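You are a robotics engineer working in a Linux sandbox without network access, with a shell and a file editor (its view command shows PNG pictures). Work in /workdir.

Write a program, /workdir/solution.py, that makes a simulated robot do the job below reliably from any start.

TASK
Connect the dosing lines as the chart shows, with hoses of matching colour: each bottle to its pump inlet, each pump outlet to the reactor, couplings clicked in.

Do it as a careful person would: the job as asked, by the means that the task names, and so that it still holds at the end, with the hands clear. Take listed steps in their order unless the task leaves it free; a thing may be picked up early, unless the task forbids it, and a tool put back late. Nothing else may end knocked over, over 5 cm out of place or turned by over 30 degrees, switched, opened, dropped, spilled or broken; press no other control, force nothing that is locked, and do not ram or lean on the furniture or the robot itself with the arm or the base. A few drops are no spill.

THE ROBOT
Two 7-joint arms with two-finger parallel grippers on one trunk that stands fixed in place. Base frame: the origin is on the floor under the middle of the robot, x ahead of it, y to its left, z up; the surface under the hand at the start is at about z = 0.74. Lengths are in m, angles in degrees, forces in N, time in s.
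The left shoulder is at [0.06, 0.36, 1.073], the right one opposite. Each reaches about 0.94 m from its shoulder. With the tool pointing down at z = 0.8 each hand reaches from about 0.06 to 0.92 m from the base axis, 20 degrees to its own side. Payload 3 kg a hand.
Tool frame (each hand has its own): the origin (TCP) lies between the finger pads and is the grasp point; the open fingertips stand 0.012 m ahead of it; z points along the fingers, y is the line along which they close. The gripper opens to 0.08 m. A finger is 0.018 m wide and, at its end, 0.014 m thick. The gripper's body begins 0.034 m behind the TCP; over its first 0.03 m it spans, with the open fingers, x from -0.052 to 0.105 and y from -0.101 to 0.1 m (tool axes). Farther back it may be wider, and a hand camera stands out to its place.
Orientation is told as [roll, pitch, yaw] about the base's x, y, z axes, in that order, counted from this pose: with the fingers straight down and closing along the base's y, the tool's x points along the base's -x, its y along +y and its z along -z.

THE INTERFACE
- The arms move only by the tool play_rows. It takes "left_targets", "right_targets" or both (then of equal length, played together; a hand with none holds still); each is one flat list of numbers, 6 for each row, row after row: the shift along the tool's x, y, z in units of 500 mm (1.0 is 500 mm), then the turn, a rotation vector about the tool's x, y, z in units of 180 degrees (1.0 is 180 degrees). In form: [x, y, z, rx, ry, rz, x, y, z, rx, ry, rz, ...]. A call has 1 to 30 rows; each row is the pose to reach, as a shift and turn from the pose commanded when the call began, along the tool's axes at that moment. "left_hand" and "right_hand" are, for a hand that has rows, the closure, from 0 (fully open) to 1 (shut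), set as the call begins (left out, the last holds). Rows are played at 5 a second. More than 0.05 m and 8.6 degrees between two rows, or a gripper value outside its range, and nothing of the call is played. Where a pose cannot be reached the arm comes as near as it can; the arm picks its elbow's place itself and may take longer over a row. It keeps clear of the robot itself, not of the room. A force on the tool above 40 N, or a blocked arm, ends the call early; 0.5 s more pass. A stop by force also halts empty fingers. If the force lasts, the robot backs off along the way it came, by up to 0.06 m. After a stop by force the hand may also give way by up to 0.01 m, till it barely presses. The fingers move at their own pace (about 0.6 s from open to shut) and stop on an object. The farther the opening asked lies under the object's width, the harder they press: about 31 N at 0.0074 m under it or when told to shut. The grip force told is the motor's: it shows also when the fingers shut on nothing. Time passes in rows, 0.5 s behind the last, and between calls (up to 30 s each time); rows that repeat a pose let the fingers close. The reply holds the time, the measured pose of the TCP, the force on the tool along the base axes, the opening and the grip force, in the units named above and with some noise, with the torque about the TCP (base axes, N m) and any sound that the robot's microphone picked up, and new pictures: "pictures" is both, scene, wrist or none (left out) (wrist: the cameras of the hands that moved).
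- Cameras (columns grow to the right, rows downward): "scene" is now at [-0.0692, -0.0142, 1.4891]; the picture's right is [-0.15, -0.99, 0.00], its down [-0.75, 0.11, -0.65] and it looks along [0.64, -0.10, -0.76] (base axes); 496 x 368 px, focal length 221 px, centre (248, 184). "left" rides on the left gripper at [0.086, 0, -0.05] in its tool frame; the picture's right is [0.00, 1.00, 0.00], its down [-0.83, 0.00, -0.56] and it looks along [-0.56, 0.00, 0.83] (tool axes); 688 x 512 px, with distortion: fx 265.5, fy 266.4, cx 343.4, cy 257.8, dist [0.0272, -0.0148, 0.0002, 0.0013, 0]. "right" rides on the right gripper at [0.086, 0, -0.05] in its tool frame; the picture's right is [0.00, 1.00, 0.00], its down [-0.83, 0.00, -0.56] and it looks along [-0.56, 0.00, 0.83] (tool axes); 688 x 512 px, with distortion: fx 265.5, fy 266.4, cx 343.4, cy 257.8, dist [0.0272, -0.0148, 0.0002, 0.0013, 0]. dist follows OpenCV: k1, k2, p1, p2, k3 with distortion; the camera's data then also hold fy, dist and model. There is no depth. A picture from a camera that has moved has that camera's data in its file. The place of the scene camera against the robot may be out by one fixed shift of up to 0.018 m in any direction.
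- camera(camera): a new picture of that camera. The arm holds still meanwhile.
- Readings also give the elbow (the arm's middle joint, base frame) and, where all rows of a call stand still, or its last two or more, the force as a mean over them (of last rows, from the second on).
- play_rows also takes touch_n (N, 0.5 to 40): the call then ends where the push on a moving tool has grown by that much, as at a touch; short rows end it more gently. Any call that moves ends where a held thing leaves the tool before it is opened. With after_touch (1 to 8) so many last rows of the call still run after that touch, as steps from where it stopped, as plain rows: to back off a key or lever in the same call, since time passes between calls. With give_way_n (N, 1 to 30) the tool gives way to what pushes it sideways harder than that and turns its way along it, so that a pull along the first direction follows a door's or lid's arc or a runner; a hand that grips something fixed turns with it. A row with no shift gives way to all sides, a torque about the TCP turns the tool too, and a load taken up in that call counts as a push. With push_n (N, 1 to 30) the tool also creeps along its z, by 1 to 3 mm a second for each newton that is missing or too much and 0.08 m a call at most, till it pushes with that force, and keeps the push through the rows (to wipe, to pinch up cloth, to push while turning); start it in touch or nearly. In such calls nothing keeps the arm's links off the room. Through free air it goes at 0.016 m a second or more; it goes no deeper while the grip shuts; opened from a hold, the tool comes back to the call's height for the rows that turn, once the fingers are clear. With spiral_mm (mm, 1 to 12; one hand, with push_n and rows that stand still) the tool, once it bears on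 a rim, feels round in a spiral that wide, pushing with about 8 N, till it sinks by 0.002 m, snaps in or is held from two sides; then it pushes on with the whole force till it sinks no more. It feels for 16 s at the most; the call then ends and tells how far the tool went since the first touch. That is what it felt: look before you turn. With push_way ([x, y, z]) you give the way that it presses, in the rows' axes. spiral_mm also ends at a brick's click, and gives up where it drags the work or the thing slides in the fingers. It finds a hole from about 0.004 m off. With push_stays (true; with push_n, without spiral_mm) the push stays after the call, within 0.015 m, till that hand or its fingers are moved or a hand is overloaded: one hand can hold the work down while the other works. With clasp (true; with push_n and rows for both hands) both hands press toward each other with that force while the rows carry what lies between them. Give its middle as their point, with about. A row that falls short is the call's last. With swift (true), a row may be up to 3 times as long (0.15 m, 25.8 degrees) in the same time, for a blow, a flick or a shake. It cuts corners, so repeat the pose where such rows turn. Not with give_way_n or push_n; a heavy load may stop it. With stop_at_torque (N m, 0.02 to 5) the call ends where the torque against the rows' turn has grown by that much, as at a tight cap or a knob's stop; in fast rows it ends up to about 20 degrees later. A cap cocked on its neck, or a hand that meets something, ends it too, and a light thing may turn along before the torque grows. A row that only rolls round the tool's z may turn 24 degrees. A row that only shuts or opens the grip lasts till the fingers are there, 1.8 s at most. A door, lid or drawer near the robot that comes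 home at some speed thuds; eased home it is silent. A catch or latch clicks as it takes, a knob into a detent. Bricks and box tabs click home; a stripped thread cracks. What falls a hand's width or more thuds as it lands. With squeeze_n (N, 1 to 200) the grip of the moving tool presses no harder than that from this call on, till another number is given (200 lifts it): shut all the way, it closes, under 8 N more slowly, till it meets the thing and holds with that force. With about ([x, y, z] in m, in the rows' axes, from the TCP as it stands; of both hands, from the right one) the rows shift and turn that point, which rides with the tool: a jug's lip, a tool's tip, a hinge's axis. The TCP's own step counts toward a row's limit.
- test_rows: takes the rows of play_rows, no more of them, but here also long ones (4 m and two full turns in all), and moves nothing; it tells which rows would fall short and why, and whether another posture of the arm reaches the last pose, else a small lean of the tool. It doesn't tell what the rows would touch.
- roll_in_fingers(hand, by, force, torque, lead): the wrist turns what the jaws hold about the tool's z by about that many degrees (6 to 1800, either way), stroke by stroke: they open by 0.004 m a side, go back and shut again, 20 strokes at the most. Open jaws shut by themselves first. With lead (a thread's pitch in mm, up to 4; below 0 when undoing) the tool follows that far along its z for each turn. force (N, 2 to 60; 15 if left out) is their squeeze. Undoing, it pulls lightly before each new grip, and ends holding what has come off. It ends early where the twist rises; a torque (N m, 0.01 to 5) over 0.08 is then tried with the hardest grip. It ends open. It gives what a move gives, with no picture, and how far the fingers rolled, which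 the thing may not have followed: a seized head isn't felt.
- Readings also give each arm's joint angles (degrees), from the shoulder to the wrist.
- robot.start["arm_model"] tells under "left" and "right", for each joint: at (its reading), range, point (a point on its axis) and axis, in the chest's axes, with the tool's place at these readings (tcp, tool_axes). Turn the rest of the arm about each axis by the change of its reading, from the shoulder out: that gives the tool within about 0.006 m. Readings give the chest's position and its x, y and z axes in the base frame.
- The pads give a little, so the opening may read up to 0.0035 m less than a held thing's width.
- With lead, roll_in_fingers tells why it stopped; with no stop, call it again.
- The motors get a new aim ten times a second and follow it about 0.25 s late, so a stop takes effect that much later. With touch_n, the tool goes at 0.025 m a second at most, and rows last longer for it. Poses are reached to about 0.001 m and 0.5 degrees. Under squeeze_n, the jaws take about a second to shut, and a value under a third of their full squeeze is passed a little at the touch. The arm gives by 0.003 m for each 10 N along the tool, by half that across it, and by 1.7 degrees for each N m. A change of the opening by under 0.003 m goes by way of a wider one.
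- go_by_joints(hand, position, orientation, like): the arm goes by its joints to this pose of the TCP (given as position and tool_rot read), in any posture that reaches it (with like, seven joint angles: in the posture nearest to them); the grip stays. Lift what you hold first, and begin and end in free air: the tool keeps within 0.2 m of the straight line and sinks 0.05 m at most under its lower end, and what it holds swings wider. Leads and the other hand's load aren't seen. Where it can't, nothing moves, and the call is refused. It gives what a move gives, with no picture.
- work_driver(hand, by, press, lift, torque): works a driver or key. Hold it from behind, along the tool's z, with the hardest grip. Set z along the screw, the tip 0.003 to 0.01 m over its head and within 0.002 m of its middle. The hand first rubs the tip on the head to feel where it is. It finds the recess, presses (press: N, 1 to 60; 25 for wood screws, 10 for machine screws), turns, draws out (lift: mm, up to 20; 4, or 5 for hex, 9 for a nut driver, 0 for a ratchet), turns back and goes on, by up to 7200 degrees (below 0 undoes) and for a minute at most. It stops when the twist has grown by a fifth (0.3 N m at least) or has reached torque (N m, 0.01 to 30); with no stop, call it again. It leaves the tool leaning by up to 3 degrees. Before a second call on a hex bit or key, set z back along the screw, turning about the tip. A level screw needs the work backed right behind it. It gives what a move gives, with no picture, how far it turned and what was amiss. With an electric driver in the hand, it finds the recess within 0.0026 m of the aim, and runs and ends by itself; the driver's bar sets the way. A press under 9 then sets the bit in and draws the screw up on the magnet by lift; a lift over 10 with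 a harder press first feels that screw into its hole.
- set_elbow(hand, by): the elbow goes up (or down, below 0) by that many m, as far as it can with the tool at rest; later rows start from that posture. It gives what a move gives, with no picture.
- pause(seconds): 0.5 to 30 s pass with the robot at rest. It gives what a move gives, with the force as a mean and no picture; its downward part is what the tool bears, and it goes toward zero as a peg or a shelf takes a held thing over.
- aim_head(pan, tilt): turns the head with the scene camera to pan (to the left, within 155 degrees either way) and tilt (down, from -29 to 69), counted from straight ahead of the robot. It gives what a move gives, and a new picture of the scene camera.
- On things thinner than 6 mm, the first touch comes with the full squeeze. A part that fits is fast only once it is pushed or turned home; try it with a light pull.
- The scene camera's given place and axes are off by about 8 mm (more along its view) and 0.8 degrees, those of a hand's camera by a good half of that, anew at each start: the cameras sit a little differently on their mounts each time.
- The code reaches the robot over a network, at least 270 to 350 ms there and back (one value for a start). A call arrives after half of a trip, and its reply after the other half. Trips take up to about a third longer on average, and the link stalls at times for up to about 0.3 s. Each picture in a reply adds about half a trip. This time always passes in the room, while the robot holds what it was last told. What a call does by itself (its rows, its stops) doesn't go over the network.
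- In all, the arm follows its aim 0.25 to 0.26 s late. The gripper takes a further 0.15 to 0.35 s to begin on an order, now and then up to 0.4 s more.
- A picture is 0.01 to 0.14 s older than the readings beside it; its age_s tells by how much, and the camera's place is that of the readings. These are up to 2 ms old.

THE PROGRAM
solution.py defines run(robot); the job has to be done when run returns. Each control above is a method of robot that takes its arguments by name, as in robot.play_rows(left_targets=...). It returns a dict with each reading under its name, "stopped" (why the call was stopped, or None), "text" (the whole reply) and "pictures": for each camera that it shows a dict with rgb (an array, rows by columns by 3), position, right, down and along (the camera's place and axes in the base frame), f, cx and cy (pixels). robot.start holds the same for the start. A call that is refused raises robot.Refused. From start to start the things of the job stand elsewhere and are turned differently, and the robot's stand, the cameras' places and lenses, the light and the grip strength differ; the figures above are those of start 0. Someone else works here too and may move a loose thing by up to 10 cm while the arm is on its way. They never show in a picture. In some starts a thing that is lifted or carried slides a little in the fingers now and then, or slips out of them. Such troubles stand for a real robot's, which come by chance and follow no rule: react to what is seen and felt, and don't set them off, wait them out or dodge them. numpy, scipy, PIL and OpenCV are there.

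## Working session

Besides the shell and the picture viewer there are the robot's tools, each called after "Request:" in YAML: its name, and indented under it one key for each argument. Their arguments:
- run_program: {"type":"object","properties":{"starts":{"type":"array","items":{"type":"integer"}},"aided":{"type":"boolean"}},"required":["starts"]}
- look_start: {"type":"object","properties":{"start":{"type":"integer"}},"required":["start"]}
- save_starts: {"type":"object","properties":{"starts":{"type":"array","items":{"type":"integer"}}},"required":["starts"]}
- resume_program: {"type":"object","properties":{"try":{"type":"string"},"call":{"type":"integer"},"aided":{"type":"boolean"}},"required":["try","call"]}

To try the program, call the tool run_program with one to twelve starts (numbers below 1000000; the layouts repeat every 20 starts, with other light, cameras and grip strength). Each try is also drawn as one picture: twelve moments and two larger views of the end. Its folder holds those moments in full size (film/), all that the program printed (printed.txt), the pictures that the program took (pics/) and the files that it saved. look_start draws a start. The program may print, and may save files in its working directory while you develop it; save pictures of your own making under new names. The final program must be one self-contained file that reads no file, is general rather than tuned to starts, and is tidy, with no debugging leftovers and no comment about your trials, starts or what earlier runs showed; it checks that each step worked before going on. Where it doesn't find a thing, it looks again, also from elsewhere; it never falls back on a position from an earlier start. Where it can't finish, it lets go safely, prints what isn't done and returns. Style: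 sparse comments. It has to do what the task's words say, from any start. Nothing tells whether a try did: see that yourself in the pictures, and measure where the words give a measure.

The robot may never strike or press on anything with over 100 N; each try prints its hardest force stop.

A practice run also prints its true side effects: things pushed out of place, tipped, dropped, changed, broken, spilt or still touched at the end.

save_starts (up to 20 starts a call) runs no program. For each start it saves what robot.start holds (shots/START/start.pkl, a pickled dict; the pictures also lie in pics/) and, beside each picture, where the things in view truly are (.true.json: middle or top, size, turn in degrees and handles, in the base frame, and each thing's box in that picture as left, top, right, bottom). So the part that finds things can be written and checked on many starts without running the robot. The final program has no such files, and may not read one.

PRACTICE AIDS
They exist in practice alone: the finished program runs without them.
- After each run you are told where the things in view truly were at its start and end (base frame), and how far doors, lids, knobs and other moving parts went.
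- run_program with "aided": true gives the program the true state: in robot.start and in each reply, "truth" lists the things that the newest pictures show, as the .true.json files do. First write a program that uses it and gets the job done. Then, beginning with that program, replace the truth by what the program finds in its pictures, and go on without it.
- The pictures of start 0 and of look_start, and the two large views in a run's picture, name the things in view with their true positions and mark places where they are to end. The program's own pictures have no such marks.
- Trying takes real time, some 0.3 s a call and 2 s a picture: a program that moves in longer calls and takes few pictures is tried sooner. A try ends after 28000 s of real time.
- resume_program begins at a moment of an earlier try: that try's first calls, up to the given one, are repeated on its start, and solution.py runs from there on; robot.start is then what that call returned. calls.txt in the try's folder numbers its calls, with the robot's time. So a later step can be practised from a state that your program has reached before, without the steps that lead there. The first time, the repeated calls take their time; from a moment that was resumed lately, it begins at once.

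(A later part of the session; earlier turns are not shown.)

```bash
cd /workdir && cat src/e_job.py
```

```text
UPRIGHT = np.array([14, -35, -15, 140, -10, 75, -85])
ASLANT = np.array([67, -12, -20, 142, 68, 18, -85])
SURVEY = ((110, 15, 0.27), (180, 0, 0.25), (230, -10, 0.25), (270, -50, 0.22))
SECOND_SURVEY = ((160, 25, 0.25), (135, -5, 0.22), (205, -25, 0.22))
LOOKOUTS = ((0, 0.3, -15), (0, 0.22, 0), (0.12, 0.42, -15))
FREE = 1.13
HALF_OPEN = 0.6

Pick = namedtuple("Pick", "side arc lean grip twist")


def tube_grips(side, hose, arc, lean):
    """The grip on a tube that far from its coupling, once for each way in which the hand can turn to it."""
    k = round((COUPLING + arc) / 0.005)
    if k + 4 >= len(hose):
        return []
    way = hose[k - 4] - hose[k + 4]
    azimuth = np.degrees(np.arctan2(way[1], way[0]))
    grip = hose[k - 1:k + 2].mean(0) + 0.007 * Z, axes(azimuth, lean)
    twist = (azimuth - mirrored(side, 85)) % 360
    return [Pick(side, arc, lean, grip, t) for t in (twist, twist - 360) if abs(t) < 260]


class Job:
    """Azimuths are given as for the left hand and mirrored for the right one."""

    def __init__(self, robot):
        self.body = Body(robot)
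        self.rig = None
        self.held = {}
        self.azimuth = {}
        self.unfit = set()
        self.failed = []

    def holding(self, side):
        gap = self.body.gap(side) if self.body.now[side + "_grasp_force"] > 3 else 0
        return "tube" if 0.0025 < gap < 0.0115 else "coupling" if 0.0115 <= gap < 0.02 else None

    def tried(self, action, *arguments, **options):
        """Runs a step whose failure can be lived with."""
        try:
            action(*arguments, **options)
            return True
        except Trouble as trouble:
            print(trouble)
            return False

    def rise(self, sides, height=FREE):
        poses = {side: self.body.pose(side) for side in sides}
        paths = {side: [shifted(pose, (height - pose[0][2]) * Z)] for side, pose in poses.items() if pose[0][2] < height - 0.02}
        if paths:
            self.tried(self.body.move, paths)

    def go(self, side, pose, like):
        """Brings an empty hand to a pose above the work."""
        self.rise([side], FREE - 0.02)
        for detour in ([], [(shifted(pose, 0.1 * Z), like)], [(shifted(self.aside(side), 0.05 * Z), UPRIGHT)]):
            if all(self.tried(self.body.swing, side, *stop) for stop in detour + [(pose, like)]):
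                return
        self.body.move({side: [pose]})

    def aside(self, side, y=0.0):
        """A pose that keeps this hand away from the other one's work at y."""
        return np.array([0.45, SIGN[side] * max(0.35, SIGN[side] * y + 0.4), FREE + 0.02]), axes(mirrored(side, 90), 0)

    # Finding the ports

    def survey(self):
        sights = []

        def note(side, view):
            sights.append((side, view, find_bores(view)))

        def spots():
            found = []
            for _, view, bores in sights:
                for colour, pixel in bores:
                    point = view.on_level(pixel, SURFACE + PORT_HEIGHT)[0]
                    if all(c != colour or np.linalg.norm(p - point) > 0.04 for c, p in found):
                        found.append((colour, point))
            return np.array([point for _, point in found])

        for side in SIDES:
            note(side, self.body.view(side, self.body.robot.start))
        for x, y in ((0.55, 0), (0.7, 0), (0.55, 0.25), (0.55, -0.25), (0.7, 0.25), (0.7, -0.25)):
            if len(spots()) < 4:
                side = "left" if y >= 0 else "right"
                self.go(OTHER[side], self.aside(OTHER[side], y), UPRIGHT)
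                self.tried(self.body.move, {side: [view_pose(np.array([x, y, SURFACE + PORT_HEIGHT]), 180, 0, 0.33)]})
                note(side, self.body.look(side))
        if len(spots()) < 4:
            raise Trouble("no ports found")

        for views in (SURVEY, SECOND_SURVEY):
            for side in SIDES:
                self.go(OTHER[side], self.aside(OTHER[side], np.median(spots()[:, 1]) - 0.05 * SIGN[side]), UPRIGHT)
                for azimuth, lean, distance in views:
                    pose = view_pose(np.median(spots(), axis=0), mirrored(side, azimuth), lean, distance)
                    self.tried(self.body.move, {side: [pose]}, step=0.04, settle=3)
                    note(side, self.body.look(side))
            ports, fix = adjust(sights, self.body.fix)
            if all(sum(c == colour for c, _ in ports) == 4 for colour in COLOURS):
                self.body.fix, self.rig = fix, Rig(ports)
                return
        raise Trouble(f"only {len(ports)} ports could be told apart")

    # Lifting a hose by its tube

    def meeting(self, taker):
        """Where a coupling should hang for this hand to take it."""
        return np.array([np.clip(self.rig.centre[0] - 0.19, 0.40, 0.48), -0.05 * SIGN[taker], 1.05])

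    def showing(self, giver, arc=0.06):
        """The pose in which a hand that holds the tube lets the far coupling hang at the meeting place."""
        return self.meeting(OTHER[giver]) + [0.007, 0.075 * SIGN[giver], TUBE - arc], axes(mirrored(giver, 85), 0)

    def home(self, side, lookout=LOOKOUTS[0]):
        ahead, out, lean = lookout
        place = np.array([max(0.38, self.rig.centre[0] - 0.19) + ahead, self.rig.centre[1] + out * SIGN[side], FREE])
        self.go(side, (place, axes(mirrored(side, 90), lean)), UPRIGHT)

    def lying(self, side, colour):
        return find_hoses(self.body.look(side), colour, self.rig)

    def pick_paths(self, pick):
        """The way down to where the tube is seen again, and the way up from the grip."""
        grip, shown = pick.grip, self.showing(pick.side, pick.arc)
        inward = (shown[0] - grip[0]) * [0.5, 1, 0]
        inward[1] = np.clip(inward[1], -0.08, 0.08)
        hover = shifted(grip, max(pick.arc - 0.06, 0) * unit(grip[1][:, 0] * [1, 1, 0]) - 0.12 * grip[1][:, 2])
        clear = shifted(grip, 0.31 * Z + inward)
        turning = clear[0] + (shown[0] - clear[0]) * [0.5, 0.5, 0.8], turn(Z, pick.twist / 2) @ shown[1]
        return [shifted(grip, 0.36 * Z + 1.3 * inward), hover], [shifted(grip, 0.1 * Z), clear, turning, shown]

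    def has_room(self, pick):
        down, up = self.pick_paths(pick)
        obstacles = np.vstack([self.rig.hard(), self.rig.soft()])
        return min(clearance(pose, obstacles).min() for pose in (down[1], pick.grip, up[0])) > 0.012

    def choose_pick(self, line, hoses):
        """The easiest grip on these hoses that the arm can make, and the posture to begin it in."""
        def cost(pick):
            reach = np.linalg.norm(pick.grip[0][:2] - self.body.arms[pick.side].points[0, :2])
            failures = sum(failed.side == pick.side and np.linalg.norm(failed.grip[0] - pick.grip[0]) < 0.06 for failed in self.failed)
            return (abs(pick.twist) / 40 + abs(pick.arc - 0.06) * 40 + abs(pick.lean) / 12 + max(reach - 0.45, 0) * 8
                    + 0.3 * (pick.side != line.inner) + 4 * failures)

        picks = [pick for choice in product(SIDES, hoses, (0.06, 0.045, 0.08, 0.1, 0.03), (0, 15, -15)) for pick in tube_grips(*choice)]
        for pick in filter(self.has_room, sorted(picks, key=cost)):
            arm, (down, up) = self.body.arms[pick.side], self.pick_paths(pick)
            usual = arm.follow(arm.toward(UPRIGHT[None], up[-1], 15)[0], up[:0:-1] + down[:1])[0][0]
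            posture, margin = arm.best_start(usual, down + [pick.grip] + up)
            if margin > 4:
                return pick, posture
        return None

    def pick(self, line):
        for lookout in LOOKOUTS:
            for side in SIDES:
                self.tried(self.home, side, lookout)
            choice = self.choose_pick(line, [hose for side in SIDES for hose in self.lying(side, line.colour)])
            if choice:
                self.failed.append(choice[0])
                self.grip_tube(line, *choice)
                return
        raise Trouble("no hose found that can be gripped")

    def grip_tube(self, line, planned, posture):
        body, side = self.body, planned.side
        down, _ = self.pick_paths(planned)
        away = self.aside(OTHER[side], planned.grip[0][1])
        if SIGN[side] * (body.pose(OTHER[side])[0][1] - away[0][1]) > 0.05:
            self.go(OTHER[side], away, UPRIGHT)
        self.go(side, down[0], posture)
        body.move({side: down[1:]}, settle=2, **{side + "_hand": 0.65})

        again = [pick for hose in self.lying(side, line.colour) for pick in tube_grips(side, hose, planned.arc, planned.lean)
                 if np.linalg.norm(pick.grip[0] - planned.grip[0]) < 0.05 and abs(pick.twist - planned.twist) < 20]
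        pick = next(filter(self.has_room, again), None)
        if not pick:
            raise Trouble("the hose no longer lies where it was seen")
        body.move({side: [shifted(pick.grip, 0.03 * Z), shifted(pick.grip, 0.006 * Z)]}, step=0.015, settle=1)
        body.call("play_rows", **{side + "_targets": body.rows(side, between(body.pose(side), shifted(pick.grip, -0.01 * Z), 22))}, touch_n=3)
        body.move({side: [shifted(body.pose(side), 0.0012 * Z)]})
        body.grip(side, 1.0, squeeze_n=15)
        if self.holding(side) != "tube":
            body.grip(side, HALF_OPEN)
            raise Trouble("the fingers missed the tube")
        body.move({side: self.pick_paths(pick)[1]})

    # Taking the couplings

    def carrying(self, side, point, azimuth):
        """The pose that holds this hand's coupling upright with its shoulder at the point."""
        if side not in self.held:
            return hold_pose(point, mirrored(side, azimuth))
        shoulder, slant = self.held[side]
        frame = axes(mirrored(side, azimuth), min(slant, 45.5))
        return point - frame @ shoulder, frame

    def raised(self, giver):
        return self.carrying(giver, self.meeting(OTHER[giver]) + [0, 0.08 * SIGN[giver], 0.235], 100)

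    def sight(self, side, colour, guess, reach):
        for _ in range(2):
            coupling, quality = find_coupling(self.body.look(side), colour, guess, reach)
            if quality > 0.45:
                return plumbed(coupling)
        raise Trouble("the hanging coupling is not seen")

    def seat(self, side, coupling):
        """A coupling's shoulder in the tool's axes and its slant to the fingers."""
        place, frame = self.body.pose(side)
        axis = coupling[1][:, 2] @ frame
        return (coupling[0] - place) @ frame * [1, 0, 1], np.degrees(np.arctan2(axis[0], axis[2]))

    def measure(self, side, colour):
        """Looks whether the coupling has slid in the fingers; small changes in depth are partly noise."""
        if self.holding(side) != "coupling":
            raise Trouble(f"the {side} hand has lost its coupling")
        view, (place, frame) = self.body.look(side), self.body.pose(side)
        shoulder, slant = self.held[side]
        guess = place + frame @ shoulder, frame @ turn(Y, slant)

        def fit(slid, shift, tilt):
            found, agreement = fit_coupling([view], colour, (guess[0] + slid * guess[1][:, 2], guess[1]), shift, tilt)
            between_pads = np.linalg.norm(np.cross(found[0] - place, found[1][:, 2])) < 0.018
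            return found, agreement * between_pads

        coupling, quality = fit(0, 0.004, 2)
        if quality < 0.45:
            wider = [fit(slid, 0.006, 8) for slid in (0, 0.007, -0.007)]
            coupling, quality = max(wider + [(coupling, quality + 0.05)], key=lambda f: f[1])
        if quality > 0.25:
            seen = self.seat(side, coupling)
            depth, _, slid = (seen[0] - shoulder) @ turn(Y, slant)
            trust = 0.6 if abs(depth) < 0.003 and abs(seen[1] - slant) < 5 else 1
            self.held[side] = shoulder + turn(Y, slant) @ [trust * depth, 0, slid], slant + trust * (seen[1] - slant)

    def check_hold(self, line, side):
        self.measure(side, line.colour)
        shoulder, slant = self.held[side]
        room = clearance(self.entry(line, side)[2], self.rig.hard()).min()
        if not (room > 0.0005 and 0.017 < shoulder @ turn(Y, slant)[:, 2] < 0.034 and 35 < slant < 52):
            self.unfit.add(side)
            raise Trouble(f"the coupling has slid in the {side} hand")

    def let_go(self, side):
        """Opens a hand and draws it off the hose."""
        self.body.grip(side, 0.4)
        self.held.pop(side, None)
        self.body.move({side: [shifted(self.body.pose(side), [0, 0.1 * SIGN[side], 0.05])]})

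    def approach(self, side):
        """Two poses on the way to the meeting place, and the grip there."""
        grip, out = hold_pose(self.meeting(side), mirrored(side, 105)), heading(mirrored(side, 105))
        return [shifted(grip, 0.19 * out + 0.06 * Z), shifted(grip, 0.1 * out), grip]

    def search(self, side, colour):
        """The coupling that hangs near the meeting place; a hose that shows none is put down."""
        far, near, _ = self.approach(side)
        for pose in (near, far, shifted(far, 0.08 * Z)):
            self.body.move({side: [pose]}, settle=3, **{side + "_hand": 0.4})
            with suppress(Trouble):
                return self.sight(side, colour, (self.meeting(side), HANGING), 0.13)
        self.put_down()
        raise Trouble("no coupling hangs where it should")

    def hand_over(self, line):
        body = self.body
        giver = max(SIDES, key=lambda side: (self.holding(side) == "coupling", self.holding(side) == "tube"))
        taker, first = OTHER[giver], self.holding(giver) == "tube"
        place, out = self.meeting(taker), heading(mirrored(taker, 105))
        if not self.holding(giver):
            raise Trouble("the hose has slipped out of the fingers")
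        if self.holding(taker):
            self.let_go(taker)
        self.held.pop(taker, None)
        if not first:
            self.rise([giver], 1.2)
            body.move({giver: [self.raised(giver)]})
        approach = self.approach(taker)
        later = [self.raised(taker)] * first + self.route(line, taker) + self.entry(line, taker)
        self.go(taker, approach[0], body.arms[taker].best_start(ASLANT, approach + later)[0])

        coupling = self.search(taker, line.colour)
        if np.linalg.norm(coupling[0] - place) > 0.025:
            body.move({giver: [shifted(body.pose(giver), place - coupling[0])], taker: [approach[1]]}, step=0.02, settle=10)
            coupling = self.sight(taker, line.colour, (place, coupling[1]), 0.05)
        for distance, reach in ((0.04, 0.03), (0, 0.015)):
            body.move({taker: [shifted(self.taking(taker, coupling), distance * out)]}, step=0.015, settle=2)
            coupling = self.sight(taker, line.colour, coupling, reach)
        if steps(body.pose(taker), self.taking(taker, coupling), 0.002, 10) > 1:
            body.move({taker: [self.taking(taker, coupling)]}, step=0.005, settle=1)
        self.held[taker] = self.seat(taker, coupling)
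        body.grip(taker, 1.0, squeeze_n=200)
        if self.holding(taker) != "coupling":
            self.let_go(taker)
            raise Trouble("the fingers missed the coupling")
        self.measure(taker, line.colour)

    def taking(self, side, coupling):
        return hold_pose(coupling[0], mirrored(side, 105), coupling[1][:, 2])

    # Plugging in

    def route(self, line, side):
        """The poses by which a hand brings its coupling near its port; the pump's hand comes low from the side."""
        azimuth = self.azimuth[side]
        pump, across = line.ports[line.inner], SIGN[line.outer]
        front = np.array([self.rig.centre[0] - 0.14, across * max(across * pump[1] + 0.05, 0), 1.0])
        low = np.array([self.rig.centre[0] - 0.12, pump[1] + across * 0.05, pump[2] + 0.057])
        out = heading(mirrored(side, azimuth))
        if side == line.inner:
            stops = (front, 95), (low, 105), (pump + 0.045 * Z + 0.035 * out, azimuth)
        else:
            beside = 0.15 * across * Y
            stops = (front + beside + 0.05 * Z, 100), (low + beside + 0.12 * Z, 100), (line.ports[side] + 0.13 * Z + 0.04 * out, azimuth)
        return [self.carrying(side, *stop) for stop in stops]

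    def entry(self, line, side):
        """Near the port, over it, in it, and two poses on the way out."""
        azimuth = self.azimuth[side]
        out = heading(mirrored(side, azimuth))
        offsets = (0.045, 0.02), (0.02, 0), (0, 0), (0.02, 0.015), (0.05, 0.05)
        return [self.carrying(side, line.ports[side] + up * Z + back * out, azimuth) for up, back in offsets]

    def choose_azimuths(self, line):
        hard, soft = self.rig.hard(), self.rig.soft()

        def score(side, azimuth, usual):
            self.azimuth[side] = azimuth
            entry = self.entry(line, side)
            room = min(clearance(pose, hard).min() for pose in entry)
            pressed = np.clip(0.008 - clearance(entry[2], soft), 0, 0.02).sum()
            path = [self.carrying(side, self.meeting(side), 105)] + self.route(line, side) + entry
            margin = self.body.arms[side].best_start(ASLANT, path)[1]
            return 6000 * min(room - 0.004, 0) + min(margin, 10) - 40 * pressed - 0.03 * abs(azimuth - usual)

        self.azimuth = {line.inner: max(range(120, 170, 5), key=lambda a: score(line.inner, a, 140)),
                        line.outer: max(range(55, 120, 10), key=lambda a: score(line.outer, a, 95))}

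    def carry(self, line):
        self.body.move({side: self.route(line, side)[:2] for side in SIDES}, step=0.025, settle=1)
        for side in SIDES:
            self.check_hold(line, side)
        self.body.move({side: self.route(line, side)[2:] for side in SIDES}, step=0.025)

    def push_in(self, line, side):
        """Pushes the coupling down until it is heard to click at the right depth."""
        body = self.body
        over, seated = self.entry(line, side)[1:3]
        body.move({side: [over]}, step=0.012, settle=3)
        free, clicks = body.load(side), body.clicks

        def deep():
            return body.pose(side)[0][2] < seated[0][2] + 0.005

        def press(force, spiral):
            body.call("play_rows", **{side + "_targets": [0.0] * 30}, push_n=force, spiral_mm=spiral,
                      push_way=(-Z @ body.pose(side)[1]).tolist())
            return deep() and body.clicks > clicks

        if press(18, 5) or deep() and press(22, 1):
            return
        place, frame = body.pose(side)
        self.tried(body.move, {side: [(np.r_[place[:2], over[0][2]], frame)]}, step=0.005, settle=4)
        if body.load(side) < free + 0.9:
            raise Trouble("no click")
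        # The bottles stand loose: one that comes up with the coupling is set down at once.
        if not (press(22, 1) or press(26, 1)):
            print(f"The {line} holds fast, but no click was heard.")

    def plug(self, line, side):
        for _ in range(3):
            self.tried(self.body.move, {side: [self.entry(line, side)[0]]}, step=0.025, settle=1)
            self.check_hold(line, side)
            if self.tried(self.push_in, line, side):
                line.plugged.add(side)
                self.leave(line, side)
                return
        self.unfit.add(side)
        raise Trouble("the coupling does not click in")

    def leave(self, line, side):
        """Opens a hand at its port and takes it up and away."""
        body = self.body
        self.tried(body.grip, side, HALF_OPEN)
        way_out = [pose for pose in self.entry(line, side)[3:] if pose[0][2] > body.pose(side)[0][2]]
        self.held.pop(side, None)
        if way_out:
            self.tried(body.move, {side: way_out}, step=0.022)
        arm, q, out = body.arms[side], body.joints(side), heading(mirrored(side, self.azimuth[side]))
        ways = [arm.stiff_path(q, 0.21 * Z + back * out + 0.04 * SIGN[side] * Y, give) for back in (0.04, 0) for give in (0.3, 0, 0.6)]
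        self.tried(body.move, {side: max(ways, key=lambda way: min(arm.follow(q, way)[1][0], 12))[1:]}, step=0.035)

    # Starting over

    def unplug(self, line):
        """Takes the pump's end out again, to get hold of the hose."""
        body, side = self.body, line.inner
        self.go(line.outer, self.aside(line.outer, self.rig.centre[1]), UPRIGHT)
        self.held.clear()
        path = self.approach(side)[:2] + self.route(line, side) + self.entry(line, side)[:1:-1]
        self.go(side, path[0], body.arms[side].best_start(ASLANT, path)[0])
        try:
            body.move({side: path[1:-2]}, step=0.025, **{side + "_hand": HALF_OPEN})
            body.move({side: path[-2:]}, step=0.01, settle=2)
            self.held[side] = self.seat(side, (line.ports[side], HANGING))
            body.grip(side, 1.0, squeeze_n=200)
            if self.holding(side) != "coupling":
                raise Trouble("the fingers missed the plugged coupling")
            body.move({side: [shifted(body.pose(side), 0.03 * Z)]}, step=0.003)
        except Trouble:
            self.leave(line, side)
            raise
        line.plugged.clear()
        self.back_out(line, [side])

    def back_out(self, line, sides):
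        """Brings hands back from the rig by the way they came."""
        paths = {}
        for side in sides:
            stops, place = self.route(line, side), self.body.pose(side)[0]
            paths[side] = stops[np.argmin([np.linalg.norm(stop[0] - place) for stop in stops])::-1]
        self.tried(self.body.move, paths, step=0.025)

    def put_down(self):
        """Lays a hose that is still held on the table and opens the hands."""
        body = self.body
        holders = [side for side in SIDES if self.holding(side)]
        for side in holders[1:]:
            self.tried(self.let_go, side)
        for side in holders[:1]:
            self.tried(self.go, OTHER[side], self.aside(OTHER[side]), UPRIGHT)
            self.rise([side], 1.2)
            x, frame = self.meeting(side)[0], body.pose(side)[1]
            path = [(np.array([x, self.rig.centre[1] + SIGN[side] * y, self.rig.table + z]), frame)
                    for y, z in ((0.1, 0.35), (0.27, 0.17), (0.38, 0.06))]
            self.tried(body.move, {side: path}, step=0.02)
        for side in SIDES:
            self.tried(body.grip, side, HALF_OPEN)
        self.held.clear()
        self.rise(SIDES)

    # The whole job

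    def work(self, line):
        if line.plugged:
            self.unplug(line)
        if not any(map(self.holding, SIDES)):
            self.pick(line)
        while not all(self.holding(side) == "coupling" for side in SIDES):
            self.hand_over(line)
        self.unfit.clear()
        try:
            self.carry(line)
            self.plug(line, line.inner)
            self.plug(line, line.outer)
        except Trouble:
            if line.plugged:
                self.leave(line, line.outer)
            else:
                self.back_out(line, SIDES)
                if all(map(self.holding, SIDES)):
                    self.let_go(self.unfit.pop() if self.unfit else line.inner)
            raise

    def connect(self, line):
        self.choose_azimuths(line)
        self.failed.clear()
        if not any(self.tried(self.work, line) for _ in range(8)):
            self.put_down()

    def inspect(self):
        """Takes the hands clear and looks whether a port that should be plugged shows its bore."""
        for side in SIDES:
            self.tried(self.home, side)
        for view in map(self.body.look, SIDES):
            for (colour, pixel), line, side in product(find_bores(view), self.rig.lines, SIDES):
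                if colour == line.colour and np.linalg.norm(view.project(line.ports[side])[0] - pixel) < 3:
                    line.plugged.discard(side)

    def run(self):
        if not self.tried(self.survey):
            print("Not done: no line is connected.")
            return
        for line in self.rig.lines:
            self.connect(line)
        self.tried(self.inspect)
        for line in self.rig.lines:
            if len(line.plugged) < 2:
                print(f"Not done: the {line}.")


def run(robot):
    Job(robot).run()
```

```bash
cd /workdir && cat dev/tail.py && cat dev/x3.py
```

```text
# ---- development only
import builtins, copy, glob, pickle, sys, time
_out = open("dev.txt", "w", buffering=1)


def dev(*a, **k):
    builtins.print(*a, file=_out)


def print(*a, **k):
    dev("!!", *a)
    builtins.print(*(str(x)[:90] for x in a))


np.set_printoptions(linewidth=250, suppress=True, precision=4)
_call, _n, _log, _job = Body.call, [0], [], []


def _logged(self, control, **a):
    who = [f.f_code.co_name for f in (sys._getframe(k) for k in range(1, 6)) if f.f_code.co_name not in ("move", "tried", "<listcomp>", "wrapped", "_logged", "swing", "grip", "faulty", "<genexpr>")][:2]
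    r = _call(self, control, **a)
    _n[0] += 1
    sides = [s for s in SIDES if s + "_targets" in a or s in (a.get("hand"), a.get("camera"))]
    stop = (r.get("stopped") or "")
    for k, v in (("it sank and bears again", "SANK"), ("changed by as much as was asked", "TOUCH")):
        stop = v if k in stop else stop
    if control not in ("camera", "test_rows"):
        dev("  #%d %.1f %s%s" % (_n[0], self.now["clock"], "/".join(who[::-1]), "~" * (control == "go_by_joints")), " ".join("%s %s q%s F%s g%.4f" % (s[0], np.round(self.now[s + "_position"], 3), np.round(self.joints(s)).astype(int), np.round(self.now[s + "_contact_force"]).astype(int), self.gap(s)) for s in sides),
              r.get("heard") or "", stop[:250], [v for k, v in r.items() if "since the first" in k] or "", flush=True)
    if control == "test_rows" and "short" in r["text"]:
        dev("  #%d test" % _n[0], sides, r["text"][:300].replace("\n", " "))
    j = _job[0]
    state = dict(held=dict(j.held), azimuth=dict(j.azimuth), unfit=set(j.unfit), plugged=j.rig and [set(l.plugged) for l in j.rig.lines])
    _log.append((_n[0], control, who, {k: v for k, v in self.now.items() if k not in ("pictures", "arm_model", "text")}, state))
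    return r


Body.call = _logged


def _true(job, colour, shoulder, axis):
    k = [t for t in job.body.now.get("truth", []) if t["name"] == colour + " coupling"]
    if not k:
        return ""
    t = min(k, key=lambda t: np.linalg.norm(np.array(t["centre"]) - shoulder))
    return "err %s true tilt %s" % (((shoulder - 0.006 * axis - t["centre"]) * 1000).round(1), t.get("tilt"))


def _wrap(cls, name, after):
    f = getattr(cls, name)

    def wrapped(self, *a, **k):
        r = f(self, *a, **k)
        after(self, r, *a)
        return r
    setattr(cls, name, wrapped)


def _measured(j, r, side, colour):
    p, A = j.body.pose(side)
    sh, sl = j.held[side]
    dev("    held #%d" % _n[0], side, "s %.4f out %.4f slant %.1f" % (sh @ turn(Y, sl)[:, 2], -sh @ turn(Y, sl)[:, 0], sl), _true(j, colour, p + A @ sh, A @ turn(Y, sl)[:, 2]), "q", np.round([q for q, _ in _q[-4:]], 2),
          "seen", [("%.4f %.1f" % (-x[0] @ turn(Y, sl)[:, 0], x[1])) for x in [j.seat(side, max(_q, key=lambda q: q[0])[1])]][0])
    del _q[:]


_q, _fit = [], fit_coupling


def fit_coupling(*a):
    r = _fit(*a)
    _q.append((r[1], r[0]))
    return r


def _sighted(j, r, side, colour, *a):
    dev("    sight #%d" % _n[0], r[0], "tilt %.1f" % np.degrees(np.arccos(-r[1][2, 2])), _true(j, colour, r[0], r[1][:, 2]), "q %.2f" % max(q for q, _ in _q))
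    del _q[:]


_wrap(Job, "measure", _measured)
_wrap(Job, "sight", _sighted)
_wrap(Job, "survey", lambda j, r: dev("RIG", j.rig.centre, *[(1000 * j.body.fix[s]).round(1) for s in SIDES]))
_wrap(Job, "choose_azimuths", lambda j, r, line: dev("LINE", line, j.azimuth, "wall", time.strftime("%H:%M:%S")))
_wrap(Job, "choose_pick", lambda j, r, line, hoses: dev("    pick #%d" % _n[0], [(h[0][:2].round(3).tolist(), len(h)) for h in hoses], r and (r[0].side, r[0].grip[0], r[0].arc, r[0].lean, round(r[0].twist), r[1].round())))
_wrap(Arm, "best_start", lambda j, r, *a: sys._getframe(2).f_code.co_name in ("hand_over", "unplug") and dev("    posture", r[0].round(), round(r[1])))


def _resumed(robot):
    now = dict(robot.start)
    saved = pickle.load(open("/workdir/runs/%s/log.pkl" % RESUME[0], "rb"))
    hits = [l for l in saved["log"] if l[0] == RESUME[1]]
    _log.extend(l for l in saved["log"] if l[0] <= RESUME[1])
    dev("RESUMED", RESUME, hits[0][3]["left_position"], now["left_position"], hits[0][3]["right_position"], now["right_position"])
    robot.start = saved["start"]
    job = Job(robot)
    job.body.now.update(now)
    job.body.fix, job.rig = saved["fix"], Rig(saved["ports"])
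    state = hits[0][4]
    job.held, job.azimuth, job.unfit = state["held"], state["azimuth"], state["unfit"]
    for line, plugged in zip(job.rig.lines, state["plugged"]):
        line.plugged = plugged
    _n[0] = hits[0][0]
    return job


def run(robot):
    dev("wall", time.strftime("%H:%M:%S"))
    fresh = robot.start["clock"] == 0
    job = Job(robot) if fresh else _resumed(robot)
    _job.append(job)
    try:
        (globals().get("fresh_run", Job.run) if fresh else resumed_run)(job)
    finally:
        dev("wall", time.strftime("%H:%M:%S"))
        start = dict(robot.start, pictures={s: {"position": robot.start["pictures"][s]["position"]} for s in SIDES})
        pickle.dump(dict(start=start, fix=job.body.fix, ports=job.rig and [(l.colour, p) for l in job.rig.lines for p in l.ports.values()], log=_log), open("log.pkl", "wb"))


# fault injection for testing the recovery code
def _drop(job, side, tag):
    dev("FAULT", tag, side)
    job.body.call("play_rows", **{side + "_targets": [0.0] * 12, side + "_hand": 0.6})
    job.body.call("play_rows", **{side + "_targets": [0.0] * 24, side + "_hand": 1.0})


def fresh_run(job):
    _, _, lay = pickle.load(open("/workdir/dev/layouts.pkl", "rb"))
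    job.survey()
    k = int(np.argmin([np.linalg.norm(l[0][:2] - job.rig.centre[:2]) for l in lay]))
    kinds = ["lift", "carry_outer", "after_inner", "shown", "carry_inner", "raised"]
    plan = {i: kinds[(k + i // 2 * 2 + i // 2) % 6] for i in range(k % 2, 6, 2)}
    dev("PLAN", k, plan)
    move, cur = Body.move, [None]

    def due(kind):
        if plan.get(cur[0]) == kind:
            del plan[cur[0]]
            return True

    def faulty(self, paths, *a, **o):
        who = sys._getframe(1).f_code.co_name
        line = job.rig.lines[cur[0]]
        if who == "grip_tube" and len(list(paths.values())[0]) == 4:
            side = list(paths)[0]
            if due("lift"):
                move(self, {side: paths[side][:1] + [between(*paths[side][:2], 2)[0]]})
                _drop(job, side, "lift")
                raise Trouble("a held thing left the tool")
            move(self, paths, *a, **o)
            if due("shown"):
                _drop(job, side, "shown")
                raise Trouble("a held thing left the tool")
            return
        move(self, paths, *a, **o)
        if who == "hand_over" and len(paths) == 1 and self.pose(list(paths)[0])[0][2] > 1.25 and job.holding(list(paths)[0]) == "coupling" and due("raised"):
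            _drop(job, list(paths)[0], "raised")
            raise Trouble("a held thing left the tool")
        if who == "carry" and not o.get("settle"):
            for kind, side in (("carry_outer", line.outer), ("carry_inner", line.inner)):
                if due(kind):
                    _drop(job, side, kind)
                    raise Trouble("a held thing left the tool")
        if who == "tried" and sys._getframe(2).f_code.co_name == "plug" and list(paths) == [line.outer] and due("after_inner"):
            _drop(job, line.outer, "after_inner")

    Body.move = faulty
    for cur[0], line in enumerate(job.rig.lines):
        job.connect(line)
    job.tried(job.inspect)
    builtins.print("DONE", [len(l.plugged) for l in job.rig.lines])
```

```bash
cd /workdir && cat src/a_geo.py src/c_arm.py src/d_rig.py
```

```text
"""Connects the dosing lines: every bottle to its pump inlet, every pump outlet to the reactor.

One hand lifts a hose by its tube, the hands take its two couplings as they dangle, and each
plugs its end in. The pump's rows are done from the back to the front.
"""
from collections import namedtuple
from contextlib import suppress
from itertools import product

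import cv2
import numpy as np
from scipy import ndimage
from scipy.optimize import least_squares
from scipy.sparse.csgraph import connected_components, dijkstra
from scipy.spatial import cKDTree
from scipy.spatial.transform import Rotation

SIDES = ("left", "right")
OTHER = {"left": "right", "right": "left"}
SIGN = {"left": 1, "right": -1}
X, Y, Z = np.eye(3)
TOOL_DOWN = np.diag([-1.0, 1.0, -1.0])
HANGING = np.diag([1.0, -1.0, -1.0])
CAMERA = np.array([0.086, 0, -0.05])

SURFACE = 0.74
PORT_HEIGHT = 0.1133
TUBE = 0.31
COUPLING = 0.035
NOSE = 0.015
BODY = np.array([[r * np.cos(a), r * np.sin(a), -z] for r, z in ((0.00817, 0), (0.00817, 0.025), (0.0057, 0.027))
                 for a in np.radians(22.5 + 45 * np.arange(8))])

# A coupling is held aslant: steeper, the hand meets the hose; flatter, its camera meets the pump.
SLANT = 44.0
GRIP_BACK = 0.0245
GRIP_OUT = 0.008


class Trouble(Exception):
    """A step did not go as planned."""


def unit(v):
    return np.asarray(v, float) / np.linalg.norm(v)


def turn(axis, degrees):
    return Rotation.from_rotvec(unit(axis) * np.radians(degrees)).as_matrix()


def rotvec(matrix):
    return Rotation.from_matrix(matrix).as_rotvec()


def heading(azimuth):
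    return np.array([np.cos(np.radians(azimuth)), np.sin(np.radians(azimuth)), 0.0])


def mirrored(side, azimuth):
    """An azimuth given for the left hand, as it is for this hand."""
    return azimuth if side == "left" else 360 - azimuth


def axes(azimuth, lean):
    """Tool axes with the camera toward the azimuth and the wrist leaning that way."""
    return turn(Z, azimuth - 180) @ turn(Y, -lean) @ TOOL_DOWN


def shifted(pose, by):
    return pose[0] + by, pose[1]


def steps(a, b, step, angle):
    return int(max(np.linalg.norm(b[0] - a[0]) / step, np.degrees(np.linalg.norm(rotvec(a[1].T @ b[1]))) / angle)) + 1


def between(a, b, n):
    """n even steps from one pose to another."""
    t = np.arange(1, n + 1)[:, None] / n
    return list(zip(a[0] + t * (b[0] - a[0]), a[1] @ Rotation.from_rotvec(t * rotvec(a[1].T @ b[1])).as_matrix()))


def hold_pose(shoulder, azimuth, axis=-Z):
    """Tool pose that grips a coupling from the azimuth; the axis points toward the coupling's tip."""
    out = unit(heading(azimuth) - axis * (heading(azimuth) @ axis))
    c, s = np.cos(np.radians(SLANT)), np.sin(np.radians(SLANT))
    x, z = s * axis + c * out, c * axis - s * out
    return shoulder - GRIP_BACK * axis + GRIP_OUT * out, np.column_stack([x, np.cross(z, x), z])


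def view_pose(target, azimuth, lean, distance):
    tool = axes(azimuth, lean)
    return target - tool @ (distance * np.array([-0.56, 0, 0.83]) + CAMERA), tool


HAND = [(np.array(middle), np.array(half), turn(Y, tilt)) for middle, half, tilt in (
    ((0, 0, -0.047), (0.020, 0.100, 0.013), 0),
    ((0, 0, -0.085), (0.032, 0.102, 0.025), 0),
    ((0, 0, -0.190), (0.055, 0.055, 0.080), 0),
    ((-0.042, 0, -0.075), (0.011, 0.035, 0.028), 0),
    ((0.060, 0, -0.080), (0.030, 0.008, 0.008), 0),
    ((0.095, 0, -0.070), (0.0125, 0.021, 0.0125), -34))]


def clearance(pose, points):
    """Distance of each point from the hand's body, camera and wrist; below zero inside them."""
    local = (points - pose[0]) @ pose[1]
    best = np.full(len(points), np.inf)
    for middle, half, frame in HAND:
        d = np.abs((local - middle) @ frame) - half
        best = np.minimum(best, np.linalg.norm(np.maximum(d, 0), axis=1) + np.minimum(d.max(1), 0))
    return best


class Arm:
    """An arm's kinematics, to foresee how its joints go along a path. q holds one posture in each row."""

    def __init__(self, model, chest):
        self.zero = np.array(model["at"])
        self.low, self.high = np.transpose(model["range"])
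        self.axes = np.array([unit(a) for a in model["axis"]])
        self.points = np.add(model["point"], chest)
        self.tool = np.add(model["tcp"], chest), Rotation.from_matrix(np.transpose(model["tool_axes"])).as_matrix()

    def forward(self, q):
        """The tool's place and axes, and each joint's point and axis."""
        turns = Rotation.from_rotvec(((q - self.zero)[..., None] * self.axes).reshape(-1, 3), degrees=True).as_matrix()
        frame, origin, points, hinges = np.tile(np.eye(3), (len(q), 1, 1)), 0, [], []
        for k in range(7):
            points.append(frame @ self.points[k] + origin)
            hinges.append(frame @ self.axes[k])
            frame = frame @ turns[k::7]
            origin = points[-1] - frame @ self.points[k]
        return frame @ self.tool[0] + origin, frame @ self.tool[1], np.stack(points, 1), np.stack(hinges, 1)

    def toward(self, q, pose, rounds):
        """The postures after least joint motion toward the pose, and their margins to the joints' ends."""
        for _ in range(rounds):
            place, frame, points, hinges = self.forward(q)
            miss = np.hstack([pose[0] - place, 0.3 * rotvec(pose[1] @ frame.swapaxes(1, 2))])
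            effect = np.concatenate([np.cross(hinges, place[:, None] - points), 0.3 * hinges], 2)
            change = (effect @ np.linalg.solve(effect.swapaxes(1, 2) @ effect + 1e-4 * np.eye(6), miss[..., None]))[..., 0]
            q = q + np.degrees(change / np.maximum(np.abs(change).max(1, keepdims=True) / 0.3, 1))
        margin = np.minimum(q - self.low, self.high - q).min(1)
        return q, np.minimum(margin, 56 - 4000 * np.linalg.norm(miss, axis=1))

    def follow(self, q, path):
        """For each posture at the path's start, the posture at its end and the least margin on the way."""
        q, least = self.toward(np.atleast_2d(q), path[0], 2)
        for a, b in zip(path, path[1:]):
            for pose in between(a, b, steps(a, b, 0.025, 6)):
                q, margin = self.toward(q, pose, 2)
                least = np.minimum(least, margin)
        return q, least

    def stiff_path(self, q, shift, give):
        """Poses that shift the tool while the wrist's three joints take only a small part in the motion."""
        q, poses, share = q[None].copy(), [], np.array([1, 1, 1, 1, give, give, give])
        for _ in range(17):
            place, frame, points, hinges = self.forward(q)
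            poses.append((place[0], frame[0]))
            effect = np.cross(hinges[0], place - points[0]).T * share
            q[0] += np.degrees(share * (effect.T @ np.linalg.solve(effect @ effect.T + 1e-4 * np.eye(3), shift / 16)))
        return poses[::4]

    def best_start(self, usual, path):
        """The posture, with the elbow swung from the usual one, that follows the path best, and its margin."""
        starts = self.toward(usual[None].astype(float), path[0], 15)[0]
        for _ in range(9):
            ends = self.toward(starts[[0, -1]] + np.outer([-5, 5], [-1, 0, 1, 0, 0, 0, 0]), path[0], 3)[0]
            starts = np.vstack([ends[0], starts, ends[1]])
        least = ndimage.minimum_filter1d(self.follow(starts, path)[1], 3, mode="nearest")
        score = np.minimum(least, 15) - 0.4 * np.abs(np.arange(-9, 10))
        return starts[score.argmax()], score.max()


class Body:
    """The robot's two arms, with their newest readings."""

    def __init__(self, robot):
        self.robot = robot
        self.now = dict(robot.start)
        self.clicks = 0
        self.arms = {side: Arm(robot.start["arm_model"][side], robot.start["chest position"]) for side in SIDES}
        self.gains = {side: white_balance(robot.start["pictures"][side]) for side in SIDES}
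        self.fix = {}
        for side in SIDES:
            place, frame = self.pose(side)
            self.fix[side] = np.r_[np.zeros(6), place + frame @ CAMERA - robot.start["pictures"][side]["position"]]

    def call(self, control, **arguments):
        try:
            reply = getattr(self.robot, control)(**arguments)
        except self.robot.Refused as refusal:
            raise Trouble(f"{control} was refused: {refusal}") from None
        self.now.update(reply)
        self.clicks += "snap" in str(reply.get("heard"))
        return reply

    def pose(self, side):
        turned = Rotation.from_euler("xyz", self.now[side + "_tool_rot"], degrees=True).as_matrix()
        return np.array(self.now[side + "_position"], float), turned @ TOOL_DOWN

    def joints(self, side):
        return np.array(self.now[side + "_joint angles"], float)

    def gap(self, side):
        return self.now[side + "_finger_gap"]

    def load(self, side):
        """The weight that the hand bore when it last stood still."""
        return -self.now[side + "_mean force"][2]

    def view(self, side, reply):
        return View(reply["pictures"][side], self.fix[side], self.gains[side])

    def look(self, side):
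        return self.view(side, self.call("camera", camera=side))

    def rows(self, side, poses):
        place, frame = self.pose(side)
        return [float(v) for p, f in poses for v in (*frame.T @ (p - place) / 0.5, *rotvec(frame.T @ f) / np.pi)]

    def reaches(self, side, path):
        return "short" not in self.call("test_rows", **{side + "_targets": self.rows(side, path)})["text"]

    def move(self, paths, step=0.03, settle=0, **options):
        """Moves the hands together along straight lines through the poses of their paths."""
        lines = {side: [self.pose(side)] for side in paths}
        for k in range(max(map(len, paths.values()))):
            goals = {side: path[min(k, len(path) - 1)] for side, path in paths.items()}
            n = max(steps(lines[side][-1], goal, step, 7) for side, goal in goals.items())
            for side, goal in goals.items():
                lines[side] += between(lines[side][-1], goal, n)
        lines = {side: line[1:] + line[-1:] * settle for side, line in lines.items()}
        count = max(map(len, lines.values()))
        for part in np.array_split(np.arange(count), -(-count // 22)):
            rows = {side + "_targets": self.rows(side, [line[k] for k in part]) for side, line in lines.items()}
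            reply = self.call("play_rows", **rows, **options)
            if reply["stopped"]:
                raise Trouble(reply["stopped"])
            for side, line in lines.items():
                if steps(self.pose(side), line[part[-1]], 0.012, 5) > 1:
                    raise Trouble(f"the {side} hand fell short")

    def swing(self, side, pose, like):
        """Goes to a pose in free air by the joints, ending in a known posture."""
        orientation = Rotation.from_matrix(pose[1] @ TOOL_DOWN).as_euler("xyz", degrees=True)
        reply = self.call("go_by_joints", hand=side, position=pose[0].tolist(), orientation=orientation.tolist(),
                          like=[float(v) for v in like])
        if reply["stopped"]:
            raise Trouble(reply["stopped"])

    def grip(self, side, closure, **options):
        self.call("play_rows", **{side + "_targets": [0.0] * 24, side + "_hand": closure}, **options)


def column(top, radius, depth):
    """Points on the lid and the wall of an upright cylinder."""
    ring = np.array([heading(a) for a in range(0, 360, 20)]) * radius
    return np.vstack([top, top + ring / 2] + [top + ring - d * Z for d in np.arange(0, depth + 1e-6, 0.012)])


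def arch(a, b):
    """Points along a hose that stands plugged into two ports."""
    t = np.radians(np.linspace(0, 180, 33))[:, None]
    rise = 0.14 - 0.25 * max(np.linalg.norm(b - a) - 0.07, 0)
    bow = a + (b - a) * (1 - np.cos(t)) / 2 + Z * (COUPLING + rise * np.sin(t) ** 0.6)
    return np.vstack([bow] + [end + np.outer(np.arange(COUPLING, 0.08, 0.008), Z) for end in (a, b)])


class Line:
    """One connection: the hand on its side serves the bottle or the reactor, the other hand the pump."""

    def __init__(self, colour, side, pump, outer):
        self.colour, self.outer, self.inner = colour, side, OTHER[side]
        self.ports = {self.inner: pump, self.outer: outer}
        self.plugged = set()

    def __str__(self):
        return f"{self.colour} line on the {self.outer} of the pump"


class Rig:
    """The lines in their working order, and what stands in the hands' way."""

    def __init__(self, ports):
        self.lines = []
        for colour in COLOURS:
            points = sorted((point for c, point in ports if c == colour), key=lambda p: p[1])
            self.lines += [Line(colour, "left", points[2], points[3]), Line(colour, "right", points[1], points[0])]
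        self.centre = np.mean([line.ports[line.inner] for line in self.lines], axis=0)
        self.table = self.centre[2] - PORT_HEIGHT
        cramped = "left" if self.centre[1] > 0 else "right"
        row = {line.colour: line.ports[line.inner][0] for line in self.lines}
        self.lines.sort(key=lambda line: (-row[line.colour], line.inner != cramped))

        heights = np.arange(0, 0.27, 0.015)
        chart = [(self.centre[0] + 0.12 + h / 2, self.centre[1] + v, SURFACE + h) for h in heights for v in np.arange(-0.3, 0.31, 0.015)]
        tops = [point for _, point in ports]
        middles = [(a.ports[a.inner] + b.ports[b.inner]) / 2 for a, b in zip(self.lines[::2], self.lines[1::2])]
        self.fixed = np.vstack([chart] + [column(p, 0.01, 0) for p in tops] + [column(p - 0.012 * Z, 0.037, 0.1) for p in tops + middles])

    def hard(self):
        couplings = [column(line.ports[side] + 0.03 * Z, 0.008, 0.024) for line in self.lines for side in line.plugged]
        return np.vstack([self.fixed] + couplings)

    def soft(self):
        return np.vstack([self.fixed[:1]] + [arch(*line.ports.values()) for line in self.lines if len(line.plugged) == 2])

    def hides(self, eye, points):
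        """Whether the lines of sight to the points pass the rig, its hoses or the chart."""
        hidden = np.zeros(len(points), bool)
        for low, high in (((-0.095, -0.22, -0.2), (0.12, 0.2, 0.17)), ((0.12, -0.36, -0.2), (0.6, 0.36, 0.17))):
            t = (self.centre + np.array([low, high])[:, None] - eye) / (points - eye + 1e-12)
            hidden |= np.maximum(t.min(0).max(1), 0) < np.minimum(t.max(0).min(1), 1)
        return hidden
```

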